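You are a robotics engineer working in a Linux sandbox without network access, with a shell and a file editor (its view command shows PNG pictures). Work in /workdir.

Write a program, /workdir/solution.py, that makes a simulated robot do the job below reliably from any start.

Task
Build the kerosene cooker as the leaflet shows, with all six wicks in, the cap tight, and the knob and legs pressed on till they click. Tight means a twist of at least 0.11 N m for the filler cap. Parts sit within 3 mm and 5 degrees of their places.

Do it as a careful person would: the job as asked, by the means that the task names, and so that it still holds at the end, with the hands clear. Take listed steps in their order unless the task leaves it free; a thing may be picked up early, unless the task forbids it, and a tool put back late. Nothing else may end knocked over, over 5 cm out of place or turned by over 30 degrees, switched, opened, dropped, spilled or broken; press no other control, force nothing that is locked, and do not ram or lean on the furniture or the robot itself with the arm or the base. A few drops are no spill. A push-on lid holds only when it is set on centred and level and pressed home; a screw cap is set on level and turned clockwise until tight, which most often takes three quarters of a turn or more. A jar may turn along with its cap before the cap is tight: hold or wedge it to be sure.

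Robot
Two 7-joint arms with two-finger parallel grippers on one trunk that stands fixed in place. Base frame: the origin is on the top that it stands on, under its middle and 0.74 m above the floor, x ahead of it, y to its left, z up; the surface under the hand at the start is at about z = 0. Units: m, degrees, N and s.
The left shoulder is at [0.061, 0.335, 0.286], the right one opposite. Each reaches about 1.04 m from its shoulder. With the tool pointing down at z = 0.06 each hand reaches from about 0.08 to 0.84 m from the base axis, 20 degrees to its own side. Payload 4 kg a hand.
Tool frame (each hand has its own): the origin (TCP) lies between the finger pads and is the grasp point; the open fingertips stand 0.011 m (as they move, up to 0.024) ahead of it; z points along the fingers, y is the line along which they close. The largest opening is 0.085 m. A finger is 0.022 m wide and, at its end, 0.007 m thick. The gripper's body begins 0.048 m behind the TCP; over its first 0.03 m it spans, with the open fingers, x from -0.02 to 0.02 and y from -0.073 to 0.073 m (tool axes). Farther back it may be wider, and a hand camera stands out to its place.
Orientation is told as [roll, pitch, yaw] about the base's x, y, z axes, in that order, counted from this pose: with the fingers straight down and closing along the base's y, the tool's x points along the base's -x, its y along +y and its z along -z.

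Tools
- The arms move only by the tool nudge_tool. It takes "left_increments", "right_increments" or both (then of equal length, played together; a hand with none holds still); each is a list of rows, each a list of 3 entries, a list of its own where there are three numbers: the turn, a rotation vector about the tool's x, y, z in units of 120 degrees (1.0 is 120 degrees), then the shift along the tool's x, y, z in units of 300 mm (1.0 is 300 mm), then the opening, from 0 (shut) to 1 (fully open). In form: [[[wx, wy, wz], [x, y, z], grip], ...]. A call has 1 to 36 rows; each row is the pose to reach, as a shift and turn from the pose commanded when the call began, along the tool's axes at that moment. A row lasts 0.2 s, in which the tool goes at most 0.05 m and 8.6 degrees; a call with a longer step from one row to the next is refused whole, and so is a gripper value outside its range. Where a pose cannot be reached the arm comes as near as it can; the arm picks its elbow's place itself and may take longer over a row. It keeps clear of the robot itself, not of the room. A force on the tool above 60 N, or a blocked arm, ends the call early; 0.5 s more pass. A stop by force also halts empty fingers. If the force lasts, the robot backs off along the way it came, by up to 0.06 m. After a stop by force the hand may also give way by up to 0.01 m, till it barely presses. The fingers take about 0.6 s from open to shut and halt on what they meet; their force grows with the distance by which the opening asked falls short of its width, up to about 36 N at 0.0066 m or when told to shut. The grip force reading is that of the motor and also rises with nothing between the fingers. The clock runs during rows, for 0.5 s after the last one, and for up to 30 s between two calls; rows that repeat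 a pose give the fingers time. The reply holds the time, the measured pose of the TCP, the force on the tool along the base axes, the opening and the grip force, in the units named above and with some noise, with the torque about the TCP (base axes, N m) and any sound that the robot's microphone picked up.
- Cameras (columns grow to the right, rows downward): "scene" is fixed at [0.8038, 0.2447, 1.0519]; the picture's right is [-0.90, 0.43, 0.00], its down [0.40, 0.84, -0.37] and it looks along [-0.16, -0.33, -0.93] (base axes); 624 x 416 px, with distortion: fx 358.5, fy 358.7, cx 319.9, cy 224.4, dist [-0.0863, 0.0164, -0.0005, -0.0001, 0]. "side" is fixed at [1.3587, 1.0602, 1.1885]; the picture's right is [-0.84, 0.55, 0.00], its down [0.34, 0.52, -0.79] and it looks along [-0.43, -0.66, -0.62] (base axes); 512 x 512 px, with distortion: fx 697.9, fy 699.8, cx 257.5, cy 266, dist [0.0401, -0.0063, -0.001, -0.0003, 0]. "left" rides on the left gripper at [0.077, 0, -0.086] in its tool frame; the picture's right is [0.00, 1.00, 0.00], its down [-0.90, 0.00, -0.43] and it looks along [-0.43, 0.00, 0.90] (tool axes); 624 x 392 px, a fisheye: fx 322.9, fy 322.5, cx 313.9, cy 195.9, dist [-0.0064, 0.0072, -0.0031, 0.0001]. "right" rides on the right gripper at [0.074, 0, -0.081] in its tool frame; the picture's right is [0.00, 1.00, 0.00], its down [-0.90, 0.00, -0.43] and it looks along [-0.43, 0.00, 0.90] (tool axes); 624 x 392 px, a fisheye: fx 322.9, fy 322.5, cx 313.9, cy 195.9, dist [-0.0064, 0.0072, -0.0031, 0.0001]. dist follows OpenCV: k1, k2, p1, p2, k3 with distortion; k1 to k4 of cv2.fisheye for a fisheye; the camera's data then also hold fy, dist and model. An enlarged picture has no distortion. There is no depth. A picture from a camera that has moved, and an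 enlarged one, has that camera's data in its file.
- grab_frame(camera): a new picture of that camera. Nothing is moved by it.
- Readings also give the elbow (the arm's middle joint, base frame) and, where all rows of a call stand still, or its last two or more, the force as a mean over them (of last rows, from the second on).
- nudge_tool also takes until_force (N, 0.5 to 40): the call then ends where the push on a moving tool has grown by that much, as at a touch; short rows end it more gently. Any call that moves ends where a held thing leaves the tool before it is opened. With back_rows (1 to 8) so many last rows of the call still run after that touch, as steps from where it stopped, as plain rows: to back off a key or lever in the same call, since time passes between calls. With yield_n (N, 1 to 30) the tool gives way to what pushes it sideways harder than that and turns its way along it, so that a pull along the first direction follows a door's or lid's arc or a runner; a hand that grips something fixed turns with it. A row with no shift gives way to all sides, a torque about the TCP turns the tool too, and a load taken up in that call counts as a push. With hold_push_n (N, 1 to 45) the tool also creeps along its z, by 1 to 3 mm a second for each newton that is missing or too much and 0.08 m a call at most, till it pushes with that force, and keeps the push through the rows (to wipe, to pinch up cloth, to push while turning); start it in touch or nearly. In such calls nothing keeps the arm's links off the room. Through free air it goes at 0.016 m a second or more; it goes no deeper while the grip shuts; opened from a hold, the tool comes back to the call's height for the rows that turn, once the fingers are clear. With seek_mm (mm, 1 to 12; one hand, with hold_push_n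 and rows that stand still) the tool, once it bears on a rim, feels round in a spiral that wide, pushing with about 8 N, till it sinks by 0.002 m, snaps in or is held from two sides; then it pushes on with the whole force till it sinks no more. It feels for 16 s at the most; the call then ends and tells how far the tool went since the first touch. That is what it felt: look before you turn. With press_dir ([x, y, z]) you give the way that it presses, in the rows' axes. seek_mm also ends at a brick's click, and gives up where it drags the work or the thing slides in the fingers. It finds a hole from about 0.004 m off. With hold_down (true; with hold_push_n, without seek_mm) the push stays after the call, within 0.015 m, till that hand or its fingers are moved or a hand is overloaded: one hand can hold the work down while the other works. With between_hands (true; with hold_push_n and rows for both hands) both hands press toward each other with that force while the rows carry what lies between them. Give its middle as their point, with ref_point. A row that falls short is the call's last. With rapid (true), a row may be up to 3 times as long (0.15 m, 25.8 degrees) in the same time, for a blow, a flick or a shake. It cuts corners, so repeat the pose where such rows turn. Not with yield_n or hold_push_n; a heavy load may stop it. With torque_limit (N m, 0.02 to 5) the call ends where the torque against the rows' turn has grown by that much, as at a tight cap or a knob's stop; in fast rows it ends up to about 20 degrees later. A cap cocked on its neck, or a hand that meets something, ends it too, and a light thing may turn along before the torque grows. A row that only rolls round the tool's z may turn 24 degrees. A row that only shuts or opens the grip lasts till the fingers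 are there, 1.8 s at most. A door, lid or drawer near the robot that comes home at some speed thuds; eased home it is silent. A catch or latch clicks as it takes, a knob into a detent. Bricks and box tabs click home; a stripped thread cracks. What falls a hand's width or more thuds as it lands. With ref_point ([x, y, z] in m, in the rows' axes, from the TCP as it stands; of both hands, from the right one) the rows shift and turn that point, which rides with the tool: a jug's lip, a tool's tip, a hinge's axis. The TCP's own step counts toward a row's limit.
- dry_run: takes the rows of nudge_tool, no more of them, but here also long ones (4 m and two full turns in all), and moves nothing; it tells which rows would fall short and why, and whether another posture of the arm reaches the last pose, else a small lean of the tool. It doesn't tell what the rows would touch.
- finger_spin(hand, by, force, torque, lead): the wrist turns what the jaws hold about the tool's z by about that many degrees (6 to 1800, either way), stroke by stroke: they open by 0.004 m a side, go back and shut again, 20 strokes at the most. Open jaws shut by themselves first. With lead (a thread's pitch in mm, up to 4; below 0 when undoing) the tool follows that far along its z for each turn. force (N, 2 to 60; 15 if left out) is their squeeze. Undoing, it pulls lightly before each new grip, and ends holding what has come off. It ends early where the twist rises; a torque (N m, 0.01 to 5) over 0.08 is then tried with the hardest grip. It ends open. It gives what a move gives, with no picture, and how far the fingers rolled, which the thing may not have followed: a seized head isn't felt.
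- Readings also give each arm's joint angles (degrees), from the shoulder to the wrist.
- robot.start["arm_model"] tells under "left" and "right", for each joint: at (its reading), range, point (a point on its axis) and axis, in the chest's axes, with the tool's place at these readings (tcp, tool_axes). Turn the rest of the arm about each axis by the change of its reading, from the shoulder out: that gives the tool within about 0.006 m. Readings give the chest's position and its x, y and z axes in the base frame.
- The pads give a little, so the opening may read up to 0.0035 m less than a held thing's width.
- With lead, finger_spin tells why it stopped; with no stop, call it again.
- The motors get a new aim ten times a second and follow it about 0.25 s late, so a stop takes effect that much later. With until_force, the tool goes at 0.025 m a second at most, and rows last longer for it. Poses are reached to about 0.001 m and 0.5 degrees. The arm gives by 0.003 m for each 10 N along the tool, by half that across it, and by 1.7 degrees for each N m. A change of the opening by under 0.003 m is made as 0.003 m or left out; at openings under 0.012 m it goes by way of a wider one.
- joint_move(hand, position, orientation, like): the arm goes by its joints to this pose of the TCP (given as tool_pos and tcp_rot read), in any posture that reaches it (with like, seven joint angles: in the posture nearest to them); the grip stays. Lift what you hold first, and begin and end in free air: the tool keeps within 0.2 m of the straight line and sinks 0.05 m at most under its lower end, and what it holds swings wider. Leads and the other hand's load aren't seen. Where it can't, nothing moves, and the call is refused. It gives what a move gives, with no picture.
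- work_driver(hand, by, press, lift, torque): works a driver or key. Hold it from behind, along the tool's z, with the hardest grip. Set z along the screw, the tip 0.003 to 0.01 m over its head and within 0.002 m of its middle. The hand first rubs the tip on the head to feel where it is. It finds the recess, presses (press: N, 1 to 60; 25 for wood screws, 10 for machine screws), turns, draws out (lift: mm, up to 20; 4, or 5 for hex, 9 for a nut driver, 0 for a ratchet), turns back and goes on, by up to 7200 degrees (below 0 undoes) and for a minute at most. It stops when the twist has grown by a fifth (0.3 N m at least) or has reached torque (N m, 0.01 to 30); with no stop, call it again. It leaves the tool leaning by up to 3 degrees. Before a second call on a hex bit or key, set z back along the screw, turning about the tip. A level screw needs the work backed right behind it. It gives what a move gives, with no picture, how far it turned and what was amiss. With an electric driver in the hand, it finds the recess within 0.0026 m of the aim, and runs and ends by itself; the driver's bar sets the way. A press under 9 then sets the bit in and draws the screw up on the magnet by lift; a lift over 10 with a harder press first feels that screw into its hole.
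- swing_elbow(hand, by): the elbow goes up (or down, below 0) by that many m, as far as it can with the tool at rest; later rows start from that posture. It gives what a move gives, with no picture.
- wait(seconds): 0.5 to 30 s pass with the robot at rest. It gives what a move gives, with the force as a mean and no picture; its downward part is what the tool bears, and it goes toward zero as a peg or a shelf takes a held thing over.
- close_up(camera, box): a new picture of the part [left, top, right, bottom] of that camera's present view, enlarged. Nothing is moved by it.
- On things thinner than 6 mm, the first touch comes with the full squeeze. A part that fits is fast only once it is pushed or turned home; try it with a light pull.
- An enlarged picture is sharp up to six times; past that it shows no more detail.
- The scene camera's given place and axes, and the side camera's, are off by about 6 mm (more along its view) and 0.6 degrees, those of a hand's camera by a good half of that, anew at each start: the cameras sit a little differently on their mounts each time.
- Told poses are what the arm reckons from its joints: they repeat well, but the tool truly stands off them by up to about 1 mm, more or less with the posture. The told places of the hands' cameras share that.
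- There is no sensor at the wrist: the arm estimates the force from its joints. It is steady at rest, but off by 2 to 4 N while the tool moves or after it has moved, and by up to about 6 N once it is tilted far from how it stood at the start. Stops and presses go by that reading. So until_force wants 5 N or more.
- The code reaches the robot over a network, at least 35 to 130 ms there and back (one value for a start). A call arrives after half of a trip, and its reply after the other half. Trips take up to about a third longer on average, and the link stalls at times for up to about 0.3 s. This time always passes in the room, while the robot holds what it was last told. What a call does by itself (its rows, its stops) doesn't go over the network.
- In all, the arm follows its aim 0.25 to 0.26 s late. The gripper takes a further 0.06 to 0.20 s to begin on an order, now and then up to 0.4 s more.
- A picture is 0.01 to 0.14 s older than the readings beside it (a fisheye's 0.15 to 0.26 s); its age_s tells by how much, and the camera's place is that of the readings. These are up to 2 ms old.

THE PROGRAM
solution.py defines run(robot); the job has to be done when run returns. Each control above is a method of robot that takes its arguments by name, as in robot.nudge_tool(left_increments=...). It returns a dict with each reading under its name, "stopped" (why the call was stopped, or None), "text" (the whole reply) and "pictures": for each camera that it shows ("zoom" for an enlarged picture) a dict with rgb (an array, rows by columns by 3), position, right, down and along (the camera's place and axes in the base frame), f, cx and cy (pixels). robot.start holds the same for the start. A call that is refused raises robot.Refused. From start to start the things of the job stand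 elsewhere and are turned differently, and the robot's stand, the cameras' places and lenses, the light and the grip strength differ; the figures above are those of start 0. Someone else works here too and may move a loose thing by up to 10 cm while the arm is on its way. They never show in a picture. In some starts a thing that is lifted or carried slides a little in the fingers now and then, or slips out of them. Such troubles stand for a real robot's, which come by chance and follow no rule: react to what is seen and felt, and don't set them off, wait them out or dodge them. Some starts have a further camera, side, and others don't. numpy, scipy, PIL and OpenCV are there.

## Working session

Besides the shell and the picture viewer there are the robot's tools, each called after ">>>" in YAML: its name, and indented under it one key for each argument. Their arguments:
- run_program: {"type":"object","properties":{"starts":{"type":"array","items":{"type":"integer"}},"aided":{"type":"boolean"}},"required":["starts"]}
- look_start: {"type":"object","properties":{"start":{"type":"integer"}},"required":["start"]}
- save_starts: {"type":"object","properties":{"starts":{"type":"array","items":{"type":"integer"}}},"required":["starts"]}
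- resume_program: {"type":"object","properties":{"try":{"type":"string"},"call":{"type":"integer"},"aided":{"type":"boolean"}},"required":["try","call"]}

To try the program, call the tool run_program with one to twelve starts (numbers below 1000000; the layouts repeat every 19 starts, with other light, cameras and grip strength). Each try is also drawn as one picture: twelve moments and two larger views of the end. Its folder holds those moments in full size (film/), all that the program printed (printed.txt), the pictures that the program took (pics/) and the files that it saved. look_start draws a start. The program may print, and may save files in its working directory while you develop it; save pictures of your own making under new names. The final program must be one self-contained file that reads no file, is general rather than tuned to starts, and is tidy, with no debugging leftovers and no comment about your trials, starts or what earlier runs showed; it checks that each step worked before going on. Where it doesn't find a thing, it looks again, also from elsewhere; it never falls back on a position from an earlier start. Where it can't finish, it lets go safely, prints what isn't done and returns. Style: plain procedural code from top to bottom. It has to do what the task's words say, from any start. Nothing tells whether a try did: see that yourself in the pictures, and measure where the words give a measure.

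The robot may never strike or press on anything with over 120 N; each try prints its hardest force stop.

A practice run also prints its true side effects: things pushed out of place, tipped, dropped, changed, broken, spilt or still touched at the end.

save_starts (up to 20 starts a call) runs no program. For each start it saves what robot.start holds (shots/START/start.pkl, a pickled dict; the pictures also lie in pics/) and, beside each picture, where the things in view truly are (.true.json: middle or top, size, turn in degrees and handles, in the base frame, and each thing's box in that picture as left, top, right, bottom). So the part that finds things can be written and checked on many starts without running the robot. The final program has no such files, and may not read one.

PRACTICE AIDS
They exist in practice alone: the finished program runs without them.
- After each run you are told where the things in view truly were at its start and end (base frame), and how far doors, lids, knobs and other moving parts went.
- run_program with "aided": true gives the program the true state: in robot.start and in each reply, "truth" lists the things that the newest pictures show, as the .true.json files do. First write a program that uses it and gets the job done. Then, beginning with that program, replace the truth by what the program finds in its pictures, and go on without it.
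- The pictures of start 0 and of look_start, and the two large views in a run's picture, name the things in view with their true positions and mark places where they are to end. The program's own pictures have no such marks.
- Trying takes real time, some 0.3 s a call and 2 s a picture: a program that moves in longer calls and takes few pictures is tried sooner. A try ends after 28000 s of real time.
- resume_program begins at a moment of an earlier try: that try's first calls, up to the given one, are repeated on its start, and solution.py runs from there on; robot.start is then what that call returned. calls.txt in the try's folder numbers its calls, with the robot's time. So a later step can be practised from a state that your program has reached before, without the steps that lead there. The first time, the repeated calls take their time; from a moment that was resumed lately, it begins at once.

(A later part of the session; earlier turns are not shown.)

```bash
cd /workdir/dev; cat src/10_head.py src/20_shapes.py
```

```text
"""Builds the kerosene cooker in the leaflet's order: knob and cap, six wicks, small sleeve, wide
sleeve, flame spreader, heat shield, three legs, pan ring.

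Every thing has a small outline model. It is found by matching that outline to the edges in the
cameras' pictures, measured again just before it is gripped, once more in the fingers, and a last
time in its place. Poses are 4 x 4 matrices in the base frame; a thing's own frame lies in the
middle of its foot, with z along its axis.
"""
from contextlib import suppress
from types import SimpleNamespace

import cv2
import numpy as np
from scipy.optimize import least_squares
from scipy.spatial.transform import Rotation

MM = 0.001
HANDS = ("left", "right")
UP = np.array([0.0, 0.0, 1.0])
BOARD_TOP = 9 * MM

S = SimpleNamespace()


class Trouble(Exception):
    """A step that cannot be carried out as things stand."""


class OutOfSight(Trouble):
    """A place that no hand's camera can be brought to look at."""


    """Something turned out otherwise than planned; the step is planned anew."""


# ---------------------------------------------------------------- poses

def unit(v):
    return v / (np.linalg.norm(v, axis=-1, keepdims=True) + 1e-12)


def pose(position=(0, 0, 0), turn=None):
    T = np.eye(4)
    T[:3, 3] = position
    if turn is not None:
        T[:3, :3] = turn
    return T


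def turn_by(rotvec):
    return pose(turn=Rotation.from_rotvec(rotvec).as_matrix())


def turn_z(degrees):
    c, s = np.cos(np.radians(degrees)), np.sin(np.radians(degrees))
    return np.array([[c, -s, 0, 0], [s, c, 0, 0], [0, 0, 1, 0], [0, 0, 0, 1.0]])


def turn_y(degrees):
    c, s = np.cos(np.radians(degrees)), np.sin(np.radians(degrees))
    return np.array([[c, 0, s, 0], [0, 1, 0, 0], [-s, 0, c, 0], [0, 0, 0, 1.0]])


def inverse(T):
    return np.linalg.inv(T)


def apply(T, points):
    return np.asarray(points) @ T[:3, :3].T + T[:3, 3]


def shifted(T, by):
    return pose(T[:3, 3] + by, T[:3, :3])


def rotvec_of(T):
    return Rotation.from_matrix(T[:3, :3]).as_rotvec()


def angle_between(a, b):
    return np.degrees(np.arccos(np.clip(unit(a) @ unit(b), -1, 1)))


def turn_between(A, B):
    return np.degrees(np.arccos(np.clip((np.sum(A[:3, :3] * B[:3, :3]) - 1) / 2, -1, 1)))


def tilt_of(T):
    return angle_between(T[:3, 2], UP)


def heading(v):
    return np.degrees(np.arctan2(v[1], v[0]))


def polar(radius, degrees):
    return radius * np.cos(np.radians(degrees)), radius * np.sin(np.radians(degrees))


def grid(centre, reach, step):
    """Points on the table, row by row, in a square around (x, y)."""
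    steps = np.arange(-round(reach / step), round(reach / step) + 1) * step
    return np.stack(np.meshgrid(centre[0] + steps, centre[1] + steps, 0), axis=-1).reshape(-1, 3)


DOWN = turn_y(180)


# ---------------------------------------------------------------- the things' shapes, in mm

def shape(radius, height, circles=(), walls=(), solids=(), lines=(), colour=None, face=(), grain=0.15, raised=0):
    """circles: (r, z, x, y) edges; walls: (r, z0, z1, x, y) cylinders whose sides show;
    solids: (r_in, r_out, z0, z1, x, y) tubes that hide and obstruct; lines: straight edges;
    face: points that should show the named colour; grain: how far ribs make the edges stray;
    raised: how much higher up than the thing itself its outline shows."""
    def table(rows, width):
        return np.array([list(row) + [0] * (width - len(row)) for row in rows], float).reshape(-1, width) * MM
    return SimpleNamespace(radius=radius * MM, height=height * MM, circles=table(circles, 4),
                           walls=table(walls, 5), solids=table(solids, 6), lines=table(lines, 6),
                           colour=colour, face=table(face, 3), grain=grain * MM, raised=raised * MM)


def around(radius, z, count):
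    return [(*polar(radius, 360 * k / count), z) for k in range(count)]


def polygon(corners):
    return [(*a, *b) for a, b in zip(corners, corners[1:] + corners[:1])]


def tube_shape(outer, inner, height, colour=None, face=()):
    return shape(outer, height, [(outer, height), (inner + 0.5, height), (outer, 0), (inner + 0.5, 0)],
                 [(outer, 0, height)], [(inner, outer, 0, height)], colour=colour, face=face)


TUBES = [polar(34, 30 + 60 * k) for k in range(6)]
SOCKETS = [polar(85, 60 + 120 * k) for k in range(3)]
NECK = polar(85, 0)
SPINDLE = polar(85, 120)
FINS = (0, 120, 240)
TANK_LEVELS = ((103, 55), (56, 61.5), (42.7, 67.5), (20.7, 79.5))

SHAPES = {
    "tank": shape(
        105, 87,
        [(100, 55), (105, 50), (54.6, 61), (41, 67), (18.5, 79), (9.1, 65, *NECK), (6.3, 65, *NECK),
         (2.8, 73.2, *SPINDLE)]
        + [(r, z, *at) for at in TUBES for r, z in ((6.8, 87), (4.6, 85.6))]
        + [(r, 71.1, *at) for at in SOCKETS for r in (10.5, 8)],
        [(4, 56, 71.5, *SPINDLE), (9.1, 56, 65, *NECK)],
        [(0, 105, 0, 50), (0, 100, 50, 55), (0, 56, 55, 60), (0, 42.7, 60, 66), (0, 20.7, 66, 77.5),
         (0, 9.1, 55, 65, *NECK), (0, 4, 55, 72, *SPINDLE)]
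        + [(5.7, 6.8, 66, 87, *at) for at in TUBES] + [(6.5, 10.5, 55, 71, *at) for at in SOCKETS],
        colour="green", face=around(68, 55, 12)),
    "board": shape(205, 9, lines=polygon([(150, 140, 9), (-150, 140, 9), (-150, -140, 9), (150, -140, 9)]),
                   colour="bright", face=[(x, y, 9) for x in (-135, 0, 135) for y in (-125, 0, 125)]),
    "leaflet": shape(270, 253, lines=polygon([(0, 215, 0), (0, -215, 0), (-160, -215, 253), (-160, 215, 253)]),
                     colour="white", face=[(-160 * k, y, 253 * k) for k in (0.04, 0.35, 0.65, 0.9)
                                           for y in (-205, -100, 0, 100, 205)]),
    "cap": shape(13.1, 17, [(12, 17.1), (13, 16.1), (13.1, 0), (9.6, 0)], [(13.1, 0, 16)],
                 [(9.6, 13.1, 0, 16), (0, 13.1, 14, 16)], colour="red", face=around(6, 12, 3) + around(6, 5, 3),
                 grain=0.28),
    "knob": shape(11.5, 18, [(10.5, 18.1), (11.5, 17), (11.6, 0), (5.1, 0)], [(11.5, 0, 17)],
                  [(0, 11.4, 0, 17)], colour="white", face=around(4, 11, 5), grain=0.28),
    "wick": shape(4, 40, [(2.93, 40), (3.92, 38.9), (3.92, 1.1), (2.93, 0)], [(3.92, 1, 39)], [(0, 3.9, 1, 39)],
                  colour="white", face=[(0, 0, z) for z in (20, 27, 33, 37, 39)]),
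    "wick ends": shape(4, 40, [(2.93, 40), (3.92, 38.9), (3.92, 1.1)], solids=[(0, 3.9, 1, 39)]),
    "small sleeve": tube_shape(24.45, 21.5, 65),
    "wide sleeve": tube_shape(46.55, 43.6, 75),
    "spreader": shape(29, 26, [(6, 26.1), (7.45, 24.6), (28.5, 10.1), (28.9, 7.3), (20.2, 1.9), (18.3, 0)],
                      [(7.45, 11, 24.5)],
                      [(0, 18.3, 0, 2), (0, 20.2, 2, 7), (0, 29, 7, 9.7), (0, 7.4, 10, 24.5), (0, 6, 24.5, 26)]),
    "shield": tube_shape(60.2, 57.4, 100, colour="dark", face=around(59, 80, 8)),
    "leg": shape(6, 121, [(1.9, 121), (5.75, 108), (5.9, 0.6)], [(6, 1, 108), (3.3, 109, 118.5)],
                 [(0, 6, 0.8, 108), (0, 3.3, 108, 119)]),
    "lying leg": shape(6, 121, [(1.5, 119.5), (4.4, 1.5)], [(4.4, 2, 107), (2.3, 109, 119)], [(0, 4.3, 2, 107)],
                       colour="bright", face=[(0, 0, z) for z in range(3, 119, 9)], grain=0.8, raised=2),
    "ring": shape(
        96, 27, [(77.9, 4), (64, 4), (63.9, 0)] + [(r, 4, *at) for at in SOCKETS for r in (11, 4.4)],
        solids=[(64.1, 77.5, 0, 4.6)] + [(4.8, 10.8, 0, 4.6, *at) for at in SOCKETS]
        + [(0, 3, 4, 27, *polar(r, fin)) for fin in FINS for r in range(39, 76, 5)],
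        lines=[(*apply(turn_z(fin), (37, y, 26.8)), *apply(turn_z(fin), (76, y, 26.8)))
               for fin in FINS for y in (-2.7, 2.7)],
        colour="dark", face=around(70, 4, 12)),
    "ring band": shape(78, 27, [(77.9, 4), (64, 4), (63.9, 0)], solids=[(64.1, 77.5, 0, 4.6)],
                       colour="dark", face=around(70, 4, 12)),
    "cap bore": shape(9.6, 17, [(9.6, 0)]),
    "knob bore": shape(5.1, 18, [(5.1, 0)], grain=0.28),
    "wick holder": shape(7.5, 16, [(7.5, 16), (5.2, 16), (7.5, 0)], [(7.5, 0, 16)], [(5.2, 7.5, 0, 16)]),
    "leg holder": shape(10, 25, [(10, 25), (7.4, 25), (10, 0)], [(10, 0, 25)], [(7.4, 10, 0, 25)]),
}
ROWS = {"wick": 40 * (np.arange(6) - 2.5), "leg": 70 * (np.arange(3) - 1.0)}
SHAPES["wick row"] = shape(
    45, 40, [(r, z, 0, y) for y in ROWS["wick"] for r, z in ((3.8, 40), (7.5, 16))],
    [(r, z0, z1, 0, y) for y in ROWS["wick"] for r, z0, z1 in ((4, 16, 40), (7.5, 0, 16))],
    [(0, 7.5, 0, 16, 0, y) for y in ROWS["wick"]])
SHAPES["leg row"] = shape(
    45, 40, [(r, z, 0, y) for y in ROWS["leg"] for r, z in ((6, 108), (10, 25))],
    [(r, z0, z1, 0, y) for y in ROWS["leg"] for r, z0, z1 in ((6, 25, 108), (10, 0, 25))],
    [(0, 10, 0, 25, 0, y) for y in ROWS["leg"]])


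def middle_of(kind, T):
    return apply(T, (0, 0, SHAPES[kind].height / 2))


def end_for_end(kind, T):
    return T @ pose(UP * SHAPES[kind].height) @ turn_y(180)


def size_of(kind):
    return np.hypot(SHAPES[kind].radius, SHAPES[kind].height / 2)


def finger_tip(width):
    """How far the fingertips stand ahead of the tool's origin at this opening."""
    return np.sqrt(0.05715 ** 2 - (width / 2 - 0.0049) ** 2) - 0.0328


def with_mirror_images(boxes):
    return np.array(boxes + [(x0, -y1, z0, x1, -y0, z1) for x0, y0, z0, x1, y1, z1 in boxes])


def hand_boxes(width):
    """The gripper as boxes (low corner, high corner) in the tool frame."""
    half, tip = width / 2 / MM, finger_tip(width) / MM
    finger = [(-11, half, tip - 38, 11, half + 7.5, tip),
              (-8, half + 7, tip - 40, 8, half + 13.5, tip - 6),
              (-16, half - 1, tip - 56, 16, half + 32, tip - 38)]
    body = [(-23, -min(half + 49, 77), tip - 72, 23, min(half + 49, 77), tip - 54),
            (-23, -77, -100, 23, 77, tip - 72),
            (-56, -17, -123, -28, 17, -82),
            (30, -17, -125, 100, 17, -77),
            (-41, -41, -200, 41, 41, -97),
            (30, -51, -166, 80, 51, -137),
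            (-49, -49, -355, 49, 49, -200)]
    return np.vstack([with_mirror_images(finger), body]).reshape(-1, 2, 3) * MM


def finger_screen(width):
    """The boxes, in the tool frame, that hide things from the hand's own camera."""
    half, tip = width / 2 / MM, finger_tip(width) / MM
    finger = [(-11.3, half, tip - 38, 11.3, half + 7.5, tip), (-8, half + 7, tip - 40, 8, half + 13.5, tip - 6),
              (-15, half + 1, tip - 50, 15, half + 17, tip - 38), (-8, half + 15, -70, 8, half + 32, tip - 44),
              (-20, min(half, 25), -70, 20, half + 17, tip - 50), (-8, half + 30, -70, 8, half + 49, tip - 54),
              (-20, 0, -100, 20, 70, -54)]
    return with_mirror_images(finger).reshape(-1, 2, 3) * MM


def outline(kind, T, eye, spacing, fewest=8):
    """Points and tangents, in the thing's own frame, of the edges that it shows to an eye."""
    form = SHAPES[kind]
    eye = apply(inverse(T), eye)
    points, tangents = [], []
    for r, z, x, y in form.circles:
        count = int(np.clip(2 * np.pi * r / spacing, fewest, 72))
        a = (np.arange(count) + 0.5) * 2 * np.pi / count
        points.append(np.c_[x + r * np.cos(a), y + r * np.sin(a), np.full(count, z)])
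        tangents.append(np.c_[-np.sin(a), np.cos(a), np.zeros(count)])
    lines = list(form.lines)
    for r, z0, z1, x, y in form.walls:
        away = np.hypot(eye[0] - x, eye[1] - y)
        if away > 1.5 * r:
            for side in (-1, 1):
                dx, dy = polar(r, heading(eye[:2] - (x, y)) + side * np.degrees(np.arccos(r / away)))
                lines.append(np.array([x + dx, y + dy, z0, x + dx, y + dy, z1]))
    for line in lines:
        run = line[3:] - line[:3]
        count = int(min(np.linalg.norm(np.cross(run, unit(eye - line[:3]))) / spacing, 36))
        points.append(line[:3] + run * ((np.arange(count) + 0.5) / max(count, 1))[:, None])
        tangents.append(np.tile(unit(run), (count, 1)))
    points, tangents = np.vstack(points), np.vstack(tangents)
    free = ~behind_solids(points, eye, form.solids, 0.35 * MM)
    return points[free] + form.raised * T[2, :3], tangents[free]


def behind_solids(points, eye, solids, shrink):
    """Which points are hidden from the eye by upright tubes (all in one frame)."""
    inner, outer, z0, z1, x, y = solids.T[:, :, None]
    ray = eye - points
    rise = np.where(np.abs(ray[:, 2]) < 1e-9, 1e-9, ray[:, 2])
    a, b = (z0 + shrink - points[:, 2]) / rise, (z1 - shrink - points[:, 2]) / rise
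    enter, leave = np.maximum(np.minimum(a, b), 0), np.minimum(np.maximum(a, b), 1)
    dx, dy = points[:, 0] - x, points[:, 1] - y
    nearest = -(dx * ray[:, 0] + dy * ray[:, 1]) / (ray[:, 0] ** 2 + ray[:, 1] ** 2 + 1e-12)
    radii = [np.hypot(dx + t * ray[:, 0], dy + t * ray[:, 1])
             for t in (np.clip(nearest, enter, leave), enter, leave)]
    hollow = (inner > 0) & (np.maximum(radii[1], radii[2]) < inner + shrink)
    return ((enter < leave) & (radii[0] < outer - shrink) & ~hollow).any(axis=0)


def behind_boxes(points, eye, boxes):
    ray = eye - points
    ray = np.where(np.abs(ray) < 1e-9, 1e-9, ray)
    a, b = (boxes[:, None, 0] - points) / ray, (boxes[:, None, 1] - points) / ray
    enter, leave = np.minimum(a, b).max(axis=2), np.maximum(a, b).min(axis=2)
    return (np.maximum(enter, 0) < np.minimum(leave, 1)).any(axis=0)
```

```bash
cd /workdir/dev; sed -n 1,330p src/80_work.py
```

```text
# ---------------------------------------------------------------- taking and putting down

def look_again(hand, name):
    """Measures a thing from just above it, and looks around if it is not as it was."""
    kind, expected = S.things[name]
    middle = middle_of(kind, expected)
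    view = photograph(hand, middle, size_of(kind) + 0.015)
    fallen_leg = kind == "leg" and tilt_of(expected) > 20
    T, share = (fit_flat if fallen_leg else refit)(name, kind, expected, [view], 3.0)
    if fallen_leg and share < 0.35:
        lose_sight(name, middle)
    if share < 0.55 and not fallen_leg:
        score, T = settle_on(name, kind, [view], middle, 0.012, 0.0015)
        note("second look", name, share, score, fmt(T))  #DBG
        T, share = refit(name, kind, T, [view], 1.0)
        if score < 0.45 or share < 0.45:
            lose_sight(name, middle)
    if kind == "wick" and T[:3, 2] @ expected[:3, 2] < 0:
        T = end_for_end(kind, T)
    T = keep_spin(kind, expected, right_way_round(kind, T, [view]))
    note("look", name, share, fmt(T), np.round((T - expected)[:3, 3] / MM, 1))  #DBG
    S.things[name] = (kind, T)
    return T


def take(name, plan):
    hand, kind, expected = plan.hand, S.things[name][0], plan.start
    S.things[name] = (kind, expected)
    note("take", name, hand, "lean", plan.grip.lean, plan.grip.mounts, "cost", plan.cost)  #DBG
    make_way(hand)
    S.opening[hand] = plan.width
    hover = shifted(plan.pick, UP * HOVER)
    travel(hand, hover)
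    S.shunned.append(plan.pick)
    if off_pose(hand, hover):
        straighten(hand)
        raise Again("the arm did not get there")
    T = look_again(hand, name)
    if np.linalg.norm((T - expected)[:3, 3]) > 0.005 or turn_between(T, expected) > 6:
        raise Again(f"the {name} lies otherwise than planned")
    pick = T @ inverse(expected) @ plan.pick
    line_to(hand, shifted(pick, UP * min(0.045, SHAPES[kind].height / 2 + 0.012)))
    line_to(hand, pick, 0.004, rest=1, until_force=10)
    if tool_pose(hand)[2, 3] > pick[2, 3] + 0.0025:
        line_to(hand, hover, rest=1)
        raise Again("the fingers met something")
    set_opening(hand, 0)
    note("gripped", width_of(hand) / MM, S.reading[hand + "_finger_force"], np.round((tool_pose(hand) - pick)[:3, 3] / MM, 1))  #DBG
    if not -3.6 * MM < width_of(hand) - plan.grip.thickness < 2.5 * MM or width_of(hand) < 1.2 * MM:
        set_opening(hand, plan.width)
        line_to(hand, hover, rest=1)
        lose_sight(name, middle_of(kind, T))
    in_tool = inverse(tool_pose(hand)) @ T
    in_tool[1, 3] = (inverse(pick) @ T)[1, 3]
    S.held[hand] = SimpleNamespace(name=name, kind=kind, pose=in_tool, planned=in_tool, width=width_of(hand),
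                                   grip=plan.grip, release=plan.grip.release, origin=T, pick=pick)
    rise(hand, 0.03, 0.008)


def carry(hand, goal):
    """Brings the load to a pose in free air."""
    for _ in range(2):
        tool = goal @ inverse(S.held[hand].pose)
        travel(hand, tool)
        if not off_pose(hand, tool):
            return
    raise Again(f"the arm cannot bring the {S.held[hand].name} to its place")


def measure_load(hand):
    """Finds how the load really sits in the fingers; it may have slid or swung. A wick is judged by its
    ends, as its sides run along the pads. Returns how clearly the load shows."""
    held = S.held[hand]
    view = photograph(hand, middle_of(held.kind, tool_pose(hand) @ held.pose), size_of(held.kind) + 0.012)
    check_load(hand)
    look, hiding = "wick ends" if held.kind == "wick" else held.kind, others_than()
    expected, pads = view.tool @ held.pose, view.tool @ pose(UP * 0.015)

    def slipped(T, swing, aside=0, out=0):
        return pads @ pose((aside * MM, 0, out * MM)) @ turn_y(swing) @ inverse(pads) @ T

    def merit(found):
        slid = np.linalg.norm(apply(inverse(found[0]), pads[:3, 3]) - apply(inverse(expected), pads[:3, 3]))
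        loose = not between_pads(held.kind, inverse(view.tool) @ found[0], view.width)
        return found[1] - 0.006 * slid / MM - 0.001 * turn_between(found[0], expected) - loose

    def best_fit(starts, spread, coarse):
        return max((fit(look, start, [view], spread, pads, hiding, coarse * MM) for start in starts), key=merit)

    T, share = best_fit([expected], (0.8, 0.5, 0.4, 0.5, 0.8, 0.5), 0.8)
    loose = best_fit([expected], (2.5, 0.5, 3, 1, 5, 1), 1.6)
    if min(share, loose[1]) < 0.62:
        swung = [slipped(expected, swing) for swing in range(-66, 67, 6)]
        slides = grid((0, 0.008), 0.014, 0.001)[:, [0, 2, 1]] @ pads[:3, :3].T
        slid = [best_matches(look, [view], [start], slides, 0.002)[0][1] for start in swung]
        loose = best_fit(swung + slid + [slipped(expected, 0, 0, out) for out in (-4, 4, 8, 12)],
                         (2.5, 0.5, 3, 1, 5, 1), 1.6)
        loose = best_fit([slipped(loose[0], *(2 * np.array(way) - 2)) for way in np.ndindex(3, 3, 3)],
                         (1.5, 0.5, 1.5, 1, 2, 1), 0.8)
    note("load", share, np.round((inverse(view.tool) @ T - held.pose)[:3, 3] / MM, 1), turn_between(T, expected), "loose", loose[1], np.round((inverse(view.tool) @ loose[0] - held.pose)[:3, 3] / MM, 1), turn_between(loose[0], expected))  #DBG
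    if merit(loose) > share + 0.03:
        T, share = loose
    if share > 0.35:
        held.pose = inverse(view.tool) @ keep_spin(held.kind, expected, T)
    return share


def let_go(hand):
    held = S.held.pop(hand)
    S.things[held.name] = (held.kind, tool_pose(hand) @ held.pose)
    set_opening(hand, held.release)
    rise(hand, HOVER, rest=1)


def load_pose(hand):
    return tool_pose(hand) @ S.held[hand].pose


def height_over(hand, goal):
    return (load_pose(hand) - goal)[2, 3]


def lower(hand, goal, force, deeper):
    """Lowers the load to a pose, slowly at the end, and stops where it bears on something."""
    tool = goal @ inverse(S.held[hand].pose)
    start, end = tool_pose(hand), shifted(tool, -UP * deeper)
    near = shifted(tool, UP * min(0.024, start[2, 3] - tool[2, 3]))
    play(hand, between(start, near, 0.004) + between(near, end, 0.002) + [end], until_force=force)
    note("lowered", np.round((load_pose(hand) - goal)[:3, 3] / MM, 1), *last(hand))  #DBG


def free_spots(name, near):
    """Level places on the boards and the table with room around them, the handiest first."""
    kind, cloud = S.things[name][0], obstacles([name])
    corners = [apply(T, SHAPES["board"].lines[:, :3]) for other, T in S.things.values() if other == "board"]
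    table = cv2.convexHull(np.vstack(corners + list(S.shoulder.values()))[:, :2].astype(np.float32))
    size, spots = max(min(size_of(kind), 0.06), SHAPES[kind].radius), grid(near, 0.6, 0.02)
    inside = np.array([cv2.pointPolygonTest(table, tuple(spot[:2]), True) for spot in spots]) - size
    spots[:, 2] = floor_under(spots, size + 0.008)
    level = (spots[:, 2] == floor_under(spots, -size - 0.008)) & (spots[:, 2] <= BOARD_TOP)
    away = np.linalg.norm(spots[:, :2] - near[:2], axis=1)
    sound = level & ((inside > 0.02) | (away < MM))
    spots, cloud = spots[sound], cloud[cloud[:, 2] > BOARD_TOP + 0.002][::2]
    gaps = np.linalg.norm(spots[:, None, :2] - cloud[:, :2], axis=2)
    room = gaps.min(axis=1) - size
    headroom = (gaps - 0.6 * cloud[:, 2]).min(axis=1)
    merit = np.minimum(room, 0.06) + 0.5 * np.minimum(headroom, 0.08) - 0.12 * away[sound]
    chosen = []
    for k in np.argsort(-merit):
        if room[k] > 0.012 and all(np.linalg.norm(spots[k] - other) > 0.06 for other in chosen):
            chosen.append(spots[k])
    return chosen[:8]


def has_shifted(held):
    """Whether the load sits so differently in the fingers that its way must be planned anew."""
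    return np.linalg.norm((held.pose - held.planned)[:3, 3]) > 0.005 or turn_between(held.pose, held.planned) > 6


def handiest(hand, goals, above, watch=None):
    """Of several poses for the load, the one that the hand can best bring it to as it now sits."""
    held, now = S.held[hand], joints_of(hand)
    options = usable(hand, [goal @ inverse(held.pose) for goal in goals], held.release, obstacles(), above, watch)
    if not options:
        raise Again(f"the {held.name} cannot be set down as it sits in the fingers")
    held.planned = held.pose
    return min(options, key=lambda option: option[0] + np.abs(option[2] - now).max() / 200)[1] @ held.pose


def put_down(hand, goal):
    held = S.held[hand]
    middle = pose(middle_of(held.kind, goal))
    above = max(lift_needed(goal, box_around(held.kind), obstacles(), 0.0), 0) + 0.02
    for _ in range(3):
        if has_shifted(held):
            goal = handiest(hand, [middle @ turn_z(a) @ inverse(middle) @ goal for a in range(0, 360, 15)], above)
        carry(hand, shifted(goal, UP * above))
        measure_load(hand)
        if not has_shifted(held):
            break
    goal = keep_spin(held.kind, load_pose(hand), goal)
    line_to(hand, shifted(goal, UP * (above - 0.008)) @ inverse(held.pose), 0.008)
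    for _ in range(2):
        lower(hand, goal, 8, 0.3 * MM)
        if height_over(hand, goal) < 0.003:
            break
    let_go(hand)
    S.things[held.name] = (held.kind, goal)


def put_back_loads():
    """Frees the hands by setting what they hold down where it was taken from, if need be just as it hangs."""
    for hand, held in list(S.held.items()):
        with suppress(Again, Trouble, S.robot.Refused):
            put_down(hand, held.origin)
        with suppress(Again, Trouble, S.robot.Refused):
            if hand in S.held:
                travel(hand, shifted(held.pick, UP * HOVER))
        with suppress(Again):
            if hand in S.held:
                line_to(hand, shifted(tool_pose(hand), -UP * (tool_pose(hand) - held.pick)[2, 3]), until_force=8)
                let_go(hand)


def plan_aside(name, plan_onward):
    """A move that stands a thing up on a free spot from which it can be taken further, or None. One
    that is upside down or hemmed in is first laid on its side, or just moved to where there is room.
    The spreader is set on its rim, from where it tips upright."""
    kind, T = S.things[name]
    spots = free_spots(name, middle_of(kind, T))
    on_side = [stance_at(kind, toward, 60 if kind == "spreader" else 90) for toward in range(0, 360, 30)]
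    on_side = [shifted(stance, -UP * apply(stance, SURFACES[kind])[:, 2].min()) for stance in on_side]
    ladder = ([[np.eye(4)]] * (SHAPES[kind].radius > 0.01) + [on_side] * (kind != "ring")
              + [[end_for_end(kind, np.eye(4))]] * (kind in ("cap", "knob")))

    def plan_to(start, stances, spot):
        goals = [shifted(stance, spot) @ turn_z(a) for stance in stances for a in range(0, 360, 15)]
        return plan_move(name, start, goals, GRIPS[kind], 0.04)

    for rung, stances in enumerate(ladder):
        plans = []
        for spot in spots if tilt_of(stances[0]) > tilt_of(T) - 125 else ():
            if len(plans) == 3 or not plan_to(T, stances, spot):
                continue
            onward = [(plan_to(shifted(stance, spot), ladder[rung - 1], spot) if rung
                       else plan_onward(shifted(stance, spot)), stance) for stance in stances]
            for second, stance in sorted((way for way in onward if way[0]), key=lambda way: way[0].cost):
                first = plan_to(T, [stance], spot)
                if first:
                    plans.append((first.cost + second.cost + 0.15 * len(plans), first))
                    break
        if plans:
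            return min(plans, key=lambda choice: choice[0])[1]
    return None


def room_around(kind, T, points):
    """How far the nearest of the points stays off a thing; below 0 if one lies inside it."""
    form, (x, y, z) = SHAPES[kind], apply(inverse(T), points).T
    return np.maximum(np.hypot(x, y) - form.radius, np.abs(z - form.height / 2) - form.height / 2).min(initial=0.04)


def pushed(kind, T, aim, by):
    """Where a thing goes when a point on its axis is pushed along. The far end of a rod lags."""
    rest = 2 * (middle_of(kind, T) - aim)
    return pose(aim + by) @ turn_z(heading(rest - by) - heading(rest) if rest.any() else 0) @ pose(-aim) @ T


def free_pushes(name):
    """The pushes (aim, by) that run a thing into nothing, those first that leave it the most room."""
    kind, T = S.things[name]
    middle, heights, fences = middle_of(kind, T), apply(T, SURFACES[kind])[:, 2], obstacles([name])
    fences = fences[(fences[:, 2] > heights.min() + 0.003) & (fences[:, 2] < heights.max() + 0.012)]
    fences[:, 2] = middle[2]
    least, pushes = min(room_around(kind, T, fences), 0.002) - 0.0015, []
    ends = (-0.4, 0.4) if kind in ("wick", "leg") and tilt_of(T) > 45 else ()
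    for aim in [middle + end * SHAPES[kind].height * T[:3, 2] for end in (0,) + ends]:
        for by in np.array(around(0.06, 0, 24) + around(0.03, 0, 24)):
            rooms = [room_around(kind, pushed(kind, T, aim, k * by), fences) for k in np.linspace(0.05, 1, 20)]
            if min(rooms) > least:
                pushes.append((rooms[-1] + np.linalg.norm(fences - aim - by, axis=1).min(initial=0.04), aim, by))
    return [push[1:] for push in sorted(pushes, key=lambda push: -push[0])]


def plan_push(name, aim, by):
    """How a hand can give a thing this push with its shut fingertips, or None."""
    (kind, T), way, options = S.things[name], by + 0.004 * unit(by), []
    clouds = obstacles(), obstacles([name])
    for aside in (0, 0.007, -0.007):
        line = aim + aside * np.cross(UP, unit(by)) - np.arange(0, 0.2, 0.002)[:, None] * unit(by)
        tips = next(at for at in line if room_around(kind, T, at) > 0.013)
        tips[2] = floor_under(np.linspace(tips, tips + way, 8), 0.008).max() + 0.0015
        if tips[2] < aim[2] + 0.002:
            options += [(abs(aside) / 0.007 + abs(lean) / 20, hand,
                         shifted(turn_z(heading(by) + a) @ turn_y(lean) @ DOWN @ pose(-UP * finger_tip(0)),
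                                 tips + UP * polar(0.011, abs(lean))[1]))
                        for a in range(0, 360, 90) for lean in (0, 15, -15, 30, -30) for hand in HANDS]
    for _, hand, tool in sorted(options, key=lambda option: option[0]):
        if all(usable(hand, [shifted(tool, k * way)], 0, clouds[k > 0], HOVER) for k in (0, 1, 0.35, 0.7)):
            return SimpleNamespace(hand=hand, start=tool, end=shifted(tool, way), goal=pushed(kind, T, aim, by))
    return None


def shove(name):
    """Pushes a thing that no hand can grip a little way off, if it can be to where one can."""
    kind, plan = S.things[name][0], None
    for aim, by in free_pushes(name):
        push = plan_push(name, aim, by)
        plan = plan or push
        if push and plan_move(name, push.goal, [push.goal], GRIPS[kind], HOVER):
            plan = push
            break
    if plan is None:
        raise Trouble(f"there is no way to grip the {name}")
    note("shove", name, plan.hand, fmt(plan.start), fmt(plan.end), fmt(plan.goal))  #DBG
    hand, hover = plan.hand, shifted(plan.start, UP * HOVER)
    make_way(hand)
    S.opening[hand] = 0
    travel(hand, hover)
    if not off_pose(hand, hover):
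        if not line_to(hand, plan.start, 0.004, until_force=10)["stopped"]:
            line_to(hand, plan.end, 0.003, rest=2, until_force=10)
        rise(hand, HOVER)
    S.opening[hand] = 0.04
    rise(hand, 0.025, rest=2)
    lose_sight(name, middle_of(kind, plan.goal))


# ---------------------------------------------------------------- building

def step(name, kind, at, seat, entry):
    """A part goes at (x, y) on the tank, with its foot at the height seat; it engages below entry."""
    return SimpleNamespace(name=name, kind=kind, seat=pose(np.array([*at, seat]) * MM), depth=(entry - seat) * MM)


STEPS = ([step("knob", "knob", SPINDLE, 61, 73), step("cap", "cap", NECK, 57.5, 67)]
         + [step(f"wick {k + 1}", "wick", at, 67, 87) for k, at in enumerate(TUBES)]
         + [step("small sleeve", "small sleeve", (0, 0), 67, 79), step("wide sleeve", "wide sleeve", (0, 0), 61, 67),
            step("spreader", "spreader", (0, 0), 125, 132), step("shield", "shield", (0, 0), 55, 61)]
         + [step(f"leg {k + 1}", "leg", at, 55, 71) for k, at in enumerate(SOCKETS)]
         + [step("ring", "ring", (0, 0), 163, 176)])
LEFT_TO_GO = {"knob": 0.0075, "cap": 0.0062, "leg": 0.009, "wick": 0.012, "small sleeve": 0.006, "ring": 0.006}


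def seat_of(job):
    return S.things["tank"][1] @ job.seat


def move_tank(T):
```

```bash
cd /workdir/dev; sed -n 330,700p src/80_work.py
```

```text
def move_tank(T):
    """Notes the tank's new pose, and with it that of all that is on it."""
    change = pose(T[:3, 3]) @ turn_z(heading(T[:3, 0])) @ inverse(S.things["tank"][1])
    for name in ["tank"] + S.done:
        S.things[name] = (S.things[name][0], change @ S.things[name][1])


def measure_place(hand, job):
    """Measures the tank afresh around a part's place. Returns how far that place has moved."""
    held, tank, seat = S.held.get(hand), S.things["tank"][1], seat_of(job)
    point = apply(tank, (*job.seat[:2, 3] * 0.7, 0.065))
    view = photograph(hand, point, 0.075 if SHAPES[job.kind].radius < 0.015 and job.kind != "leg" else 0.11)
    hiding = others_than("tank") + ([(held.kind, view.tool @ held.pose)] if held else [])
    T, share = fit("tank", tank, [view], (1.5, 1.5, 0.4, 0.05, 0.05, 0.5), pose(point), hiding, coarse=1.2 * MM)
    note("tank", share, fmt(T), np.round((T - tank)[:3, 3] / MM, 1))  #DBG
    if share < 0.5:
        T = find_tank(hand)
    move_tank(T)
    return np.linalg.norm((seat_of(job) - seat)[:3, 3])


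def find_tank(hand):
    """Looks for the tank from higher up, where it has been moved."""
    tank, held = S.things["tank"][1], S.held.get(hand)
    view = look_at(hand, apply(tank, UP * 0.06), 0.2, 0.36, off_axis=-8 if held else 12)
    rough = best_matches("tank", [view], [pose(turn=tank[:3, :3]) @ turn_z(a) for a in range(-45, 46, 3)],
                         grid(tank[:2, 3], 0.12, 0.003), 0.003)[0][1]
    T, share = fit("tank", rough, [view], (4, 4, 0.4, 0.05, 0.05, 3), coarse=1.6 * MM)
    note("find tank", share, fmt(T))  #DBG
    return T if share > 0.3 else tank


def hover_height(job):
    return max(lift_needed(seat_of(job), box_around(job.kind), obstacles([job.name]), 0.0), job.depth) + 0.018


def mouth_of(job):
    """The mouth of a leg's socket, which the shield may hide from the hand's camera."""
    return seat_of(job)[:3, 3] + UP * (job.depth + 0.002) if job.kind == "leg" else None


def plan_mount(job, T):
    steepest = {"cap": 0, "knob": 30}.get(job.kind, 90)
    grips = [grip for grip in GRIPS[job.kind] if grip.mounts and abs(grip.lean) <= steepest]
    goals = [seat_of(job) @ spin for spin in spins_of(job.kind)]
    return plan_move(job.name, T, goals, grips, hover_height(job), mouth_of(job))


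def plan_clearing(job, other):
    """A move that takes a later part out of the way of this one, or None if that does not help."""
    def helps(T):
        things, S.things = S.things, {**S.things, other.name: (other.kind, T)}
        plan = plan_mount(job, things[job.name][1]) or plan_aside(job.name, lambda U: plan_mount(job, U))
        S.things = things
        return plan

    if np.linalg.norm((S.things[other.name][1] - S.things[job.name][1])[:2, 3]) > 0.2 or not helps(pose(-UP)):
        return None
    return plan_aside(other.name, lambda T: plan_mount(other, T) and helps(T))


def free_up(job):
    """For a part that no grip takes to its place: sets it down for a new grip, or else moves what is
    in the way, or else pushes it out into the open."""
    name, plan = job.name, plan_aside(job.name, lambda T: plan_mount(job, T))
    for other in STEPS[STEPS.index(job) + 1:]:
        if plan is None and other.name in S.things and SHAPES[other.kind].radius > 0.015:
            name, plan = other.name, plan_clearing(job, other)
    if plan is None:
        shove(job.name)
    note("set aside", name, fmt(plan.goal))  #DBG
    take(name, plan)
    put_down(plan.hand, plan.goal)
    raise Again(f"the {name} has been set down anew")


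def feel_in(hand):
    """Lets the load bear lightly on what is just under it and feel round until it sinks in."""
    tool = tool_pose(hand)
    play(hand, [tool] * 2, hold_push_n=5, seek_mm=4, press_dir=(-tool[2, :3]).tolist())
    note("felt", np.round((load_pose(hand) - seat_of(next(j for j in STEPS if j.name == S.held[hand].name)))[:3, 3] / MM, 1), *last(hand))  #DBG


def line_up(hand, job, goal, above):
    """Brings the load over its place and measures both, till neither has moved much. Returns the place."""
    held, moved = S.held[hand], 0
    for _ in range(5):
        if has_shifted(held) or moved > 0.02:
            goal = handiest(hand, [seat_of(job) @ spin for spin in spins_of(job.kind)], above, mouth_of(job))
        hover = shifted(keep_spin(job.kind, goal, seat_of(job)), UP * above)
        carry(hand, hover)
        moved = measure_place(hand, job)
        if moved < 0.008 and not off_pose(hand, hover @ inverse(held.pose)):
            if measure_load(hand) < 0.35:
                break
            if not has_shifted(held):
                return keep_spin(job.kind, goal, seat_of(job))
    raise Again(f"the {job.name} cannot be lined up with its place")


def insert(hand, job, goal):
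    """Lowers the load into its place. The knob and the cap fit so closely that they are felt in, as is
    any other part that lands on a rim."""
    held, above, left_to_go = S.held[hand], hover_height(job), LEFT_TO_GO.get(job.kind, 0.0035)
    for attempt in range(4):
        goal = line_up(hand, job, goal, above)
        line_to(hand, shifted(goal, UP * (above - 0.009)) @ inverse(held.pose), 0.006)
        if job.kind in ("knob", "cap"):
            if above > job.depth + 0.02:
                lower(hand, shifted(goal, UP * (job.depth + 0.006)), 10, 0)
            if height_over(hand, goal) < job.depth + 0.013:
                line_to(hand, shifted(goal, UP * (job.depth + 0.003)) @ inverse(held.pose), 0.003, rest=1)
                feel_in(hand)
        else:
            lower(hand, goal, 10, 1.5 * MM)
            if left_to_go <= height_over(hand, goal) < job.depth + (0.003 if attempt else -0.001):
                feel_in(hand)
        if height_over(hand, goal) < left_to_go and np.linalg.norm((load_pose(hand) - goal)[:2, 3]) < 0.01:
            return
        S.upset = True
        rise(hand, above - height_over(hand, goal), 0.006, rest=1)
    raise Again(f"the {job.name} does not go into its place")


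def press_home(hand, job):
    """Presses a knob or leg down in the grip; it may slide in the fingers before it clicks."""
    end = shifted(tool_pose(hand), -UP * (height_over(hand, seat_of(job)) + 0.006))
    line_to(hand, end, 0.001, rest=2, until_force=22)
    note("press", np.round((load_pose(hand) - seat_of(job))[:3, 3] / MM, 1), *last(hand))  #DBG


def push_on(job):
    """Presses a knob or leg down with the shut fingertips. Returns the hand that did it."""
    top = seat_of(job) @ pose(UP * SHAPES[job.kind].height)
    cloud, choices = obstacles([job.name]), []
    for hand in HANDS:
        for lean in (0, 15, -15, 28, -28):
            tips = pose((0, 3.5 * MM * (job.kind == "leg"), 0)) @ turn_y(lean) @ DOWN @ pose(
                (9.5 * MM * -np.sign(lean), 0, -finger_tip(0)))
            tools = [top @ spin @ tips for spin in spins_of(job.kind)]
            choices += [(cost + abs(lean) / 8 + np.abs(joints - joints_of(hand)).max() / 200, hand, T)
                        for cost, T, joints in usable(hand, tools, 0, cloud, 0.03)]
    if not choices:
        raise Trouble(f"no hand can press the {job.name}")
    _, hand, T = min(choices, key=lambda choice: choice[0])
    make_way(hand)
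    S.opening[hand] = 0
    travel(hand, shifted(T, UP * 0.03))
    line_to(hand, shifted(T, UP * 0.012))
    clicks = S.clicks
    for force in (25, 38):
        line_to(hand, shifted(T, -UP * 0.014), 0.0015, rest=2, until_force=force)
        note("push", np.round((tool_pose(hand) - T)[:3, 3] / MM, 1), *last(hand))  #DBG
        if S.clicks > clicks:
            break
    line_to(hand, shifted(T, UP * 0.03))
    S.opening[hand] = 0.04
    rise(hand, 0.025, rest=2)
    return hand


def measure_seated(hand, job):
    """Looks at a part in its place. Returns its pose there and how clearly it shows."""
    kind = job.kind
    seat = keep_spin(kind, S.things[job.name][1], seat_of(job)) if job.name in S.things else seat_of(job)
    view = photograph(hand, middle_of(kind, seat), size_of(kind) + 0.02)
    slack = (0.25, 0.25, 2, 0.5, 0.5, 1) if SHAPES[kind].radius < 0.015 else (0.6, 0.6, 2, 1, 1, 1)
    T, share = max((fit(kind, shifted(seat, UP * up), [view], slack, seat, others_than(job.name), coarse=1.2 * MM)
                    for up in (0, job.depth / 2)), key=lambda found: found[1])
    note("seat", job.name, share, np.round((T - seat)[:3, 3] / MM, 1), tilt_of(T))  #DBG
    return T, share


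def square_up(hand):
    """Takes the cap anew on its neck, with the tool upright and right over it."""
    held = S.held[hand]
    cap = keep_spin("cap", load_pose(hand), pose(load_pose(hand)[:3, 3]))
    tool = keep_spin("cap", tool_pose(hand), cap @ held.grip.tool)
    if off_pose(hand, tool) or np.linalg.norm((tool_pose(hand) - tool)[:2, 3]) > 0.002:
        set_opening(hand, held.release + 0.004)
        line_to(hand, shifted(tool, UP * 0.006), 0.004)
        line_to(hand, tool, 0.002, rest=1)
        set_opening(hand, 0)
        held.pose = inverse(tool_pose(hand)) @ cap


def screw_on(hand):
    """Turns the cap till the wrist feels it tight. One that binds long before the thread's end sits
    askew, and is undone to be set on anew."""
    square_up(hand)
    turned = 0
    for _ in range(8):
        reply = command("finger_spin", hand=hand, by=max(800 - turned, 150), torque=0.2, lead=2.0)
        rolled = abs(reply.get("fingers rolled", 0))
        turned, tight = turned + rolled, "twist" in str(reply["stopped"]) and rolled < 15
        note("spin", reply["stopped"], turned, reply.get("heard", ""), np.round((load_pose(hand) - seat_of(STEPS[1]))[:3, 3] / MM, 1))  #DBG
        if tight or turned > 1500:
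            break
    if tight and turned > 560:
        S.held[hand].release = width_of(hand)
        return
    command("finger_spin", hand=hand, by=-min(turned + 180, 900), force=40, lead=-2.0)
    set_opening(hand, 0)
    line_to(hand, shifted(tool_pose(hand), UP * 0.02), 0.002, until_force=6)
    raise Again("the cap did not screw on")


def check_seat(hand, job):
    """Looks whether a part sits in its place, from a second side if in doubt; otherwise notes where it is."""
    seat, slim = seat_of(job), SHAPES[job.kind].radius < 0.015
    for second in (False, True):
        if second:
            aside = polar(0.1, heading(tool_pose(hand)[:3, 0]) + 90)
            travel(hand, look_pose(hand, middle_of(job.kind, seat), size_of(job.kind) + 0.2, aside=aside))
            measure_place(hand, job)
        T, share = measure_seated(hand, job)
        off = (T - seat_of(job))[:3, 3]
        if share > 0.45 and tilt_of(T) < (5 if slim else 2.5) and off[2] < (0.004 if slim else 0.0028):
            S.things[job.name] = (job.kind, keep_spin(job.kind, T, seat_of(job)))
            return
    if share < 0.45:
        lose_sight(job.name, middle_of(job.kind, seat))
    S.things[job.name] = (job.kind, T)
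    raise Again(f"the {job.name} does not sit right")


def review():
    """After a mishap at the tank, looks whether the loose parts on it still sit in their places."""
    tank = S.things["tank"][1][:3, 3]
    hand = nearest_hand(tank)
    for job in STEPS:
        covered = job.name == "small sleeve" and "spreader" in S.done
        if job.name in S.done and SHAPES[job.kind].radius > 0.015 and not covered:
            make_way(hand)
            travel(hand, look_pose(hand, tank + UP * 0.12, 0.25))
            measure_place(hand, job)
            S.done.remove(job.name)
            check_seat(hand, job)
            S.done.append(job.name)
    S.upset = False


def look_in_place(job):
    """Looks whether a loose part that was lost over its place has fallen right into it."""
    middle = middle_of(job.kind, seat_of(job))
    if job.kind in ("cap", "knob", "leg") or np.linalg.norm((S.last_seen[job.name] - middle)[:2]) > 0.06:
        return
    hand = nearest_hand(middle)
    make_way(hand)
    aside = polar(0.13, heading(S.shoulder[hand] - middle))
    travel(hand, look_pose(hand, middle, size_of(job.kind) + 0.2, aside=aside))
    measure_place(hand, job)
    T, share = measure_seated(hand, job)
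    if share > 0.55:
        S.things[job.name] = (job.kind, T)


def in_place(job):
    """Whether a loose part, such as one that has slipped, has come to rest just where it belongs."""
    T = S.things[job.name][1]
    seat = keep_spin(job.kind, T, seat_of(job))
    ends = (T, end_for_end("wick", T)) if job.kind == "wick" else (T,)
    return (job.kind not in ("cap", "knob", "leg")
            and np.linalg.norm(middle_of(job.kind, T) - middle_of(job.kind, seat)) < 0.0025
            and any((turn_between(end, seat) if job.kind == "ring" else tilt_of(end)) < 3 for end in ends))


def mount(job):
    if job.name not in S.things and job.name in S.last_seen:
        look_in_place(job)
    if job.name not in S.things:
        find(job.name, job.kind)
    if S.upset:
        review()
    if in_place(job):
        S.things[job.name] = (job.kind, seat_of(job))
        return
    plan = plan_mount(job, S.things[job.name][1])
    if plan is None and examine(job.name, job.kind, middle_of(*S.things[job.name])):
        plan = plan_mount(job, S.things[job.name][1])
    if plan is None:
        free_up(job)
    hand = plan.hand
    take(job.name, plan)
    clicks = S.clicks
    insert(hand, job, plan.goal)
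    if job.kind == "cap":
        screw_on(hand)
    if job.kind in ("knob", "leg") and S.clicks == clicks:
        press_home(hand, job)
    let_go(hand)
    if job.kind in ("knob", "leg") and S.clicks == clicks:
        hand = push_on(job)
    measure_seated(hand, job) if job.kind in ("knob", "leg", "cap") else 0  #DBG
    if job.kind == "cap" or job.kind in ("knob", "leg") and S.clicks > clicks:
        S.things[job.name] = (job.kind, seat_of(job))
    else:
        check_seat(hand, job)
    if job.kind in ("knob", "leg") and S.clicks == clicks:
        print(f"the {job.name} is in its place, but was not heard to click")


def build():
    """Takes the steps in their order; one that goes wrong is planned anew from what is seen then."""
    tries = dict.fromkeys((job.name for job in STEPS), 0)
    while len(S.done) < len(STEPS):
        job = next(job for job in STEPS if job.name not in S.done)
        tries[job.name] += 1
        if tries[job.name] > 10:
            raise Trouble(f"the {job.name} could not be fitted")
        try:
            mount(job)
            S.done.append(job.name)
            S.shunned.clear()
        except (Again, S.robot.Refused) as reason:
            print(reason)
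            note("again:", reason)  #DBG
            put_back_loads()


def survey():
    """Finds all the things, starting from the scene camera's view or else from that of a hand."""
    for camera in ("scene",) + HANDS:
        try:
            find_layout(camera)
            views = []
            for hand in HANDS[::-1]:
                calibrate(hand, yaw_known=bool(views))
                views += survey_views(hand, S.things[hand + " board"][1][:3, 3])
                survey_board(hand, views[-2:])
            rough = S.things["leaflet"][1]
            T, share = fit("leaflet", rough, views, (10, 10, 0.1, 0.1, 0.1, 1.5), pose(rough[:3, 3]), coarse=5 * MM)
            note("leaflet", share, fmt(inverse(rough) @ T))  #DBG
            S.things["leaflet"] = ("leaflet", T if share > 0.4 else rough)
            return
        except (Again, Trouble) as reason:
            if S.bumps > 2:
                raise
            print(reason)
    raise Trouble("the work was not found")


def run(robot):
    set_up(robot)
    try:
        survey()
        build()
        print("the cooker is built")
    except (Again, Trouble, robot.Refused) as reason:
        print(f"stopped: {reason}; not done:", ", ".join(job.name for job in STEPS if job.name not in S.done))
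        note("stopped:", reason)  #DBG
        put_back_loads()
    for hand in HANDS:
        try:
            go_home(hand)
        except (Again, Trouble, robot.Refused) as reason:
            print(reason)
    note("end", len(S.done))  #DBG
```

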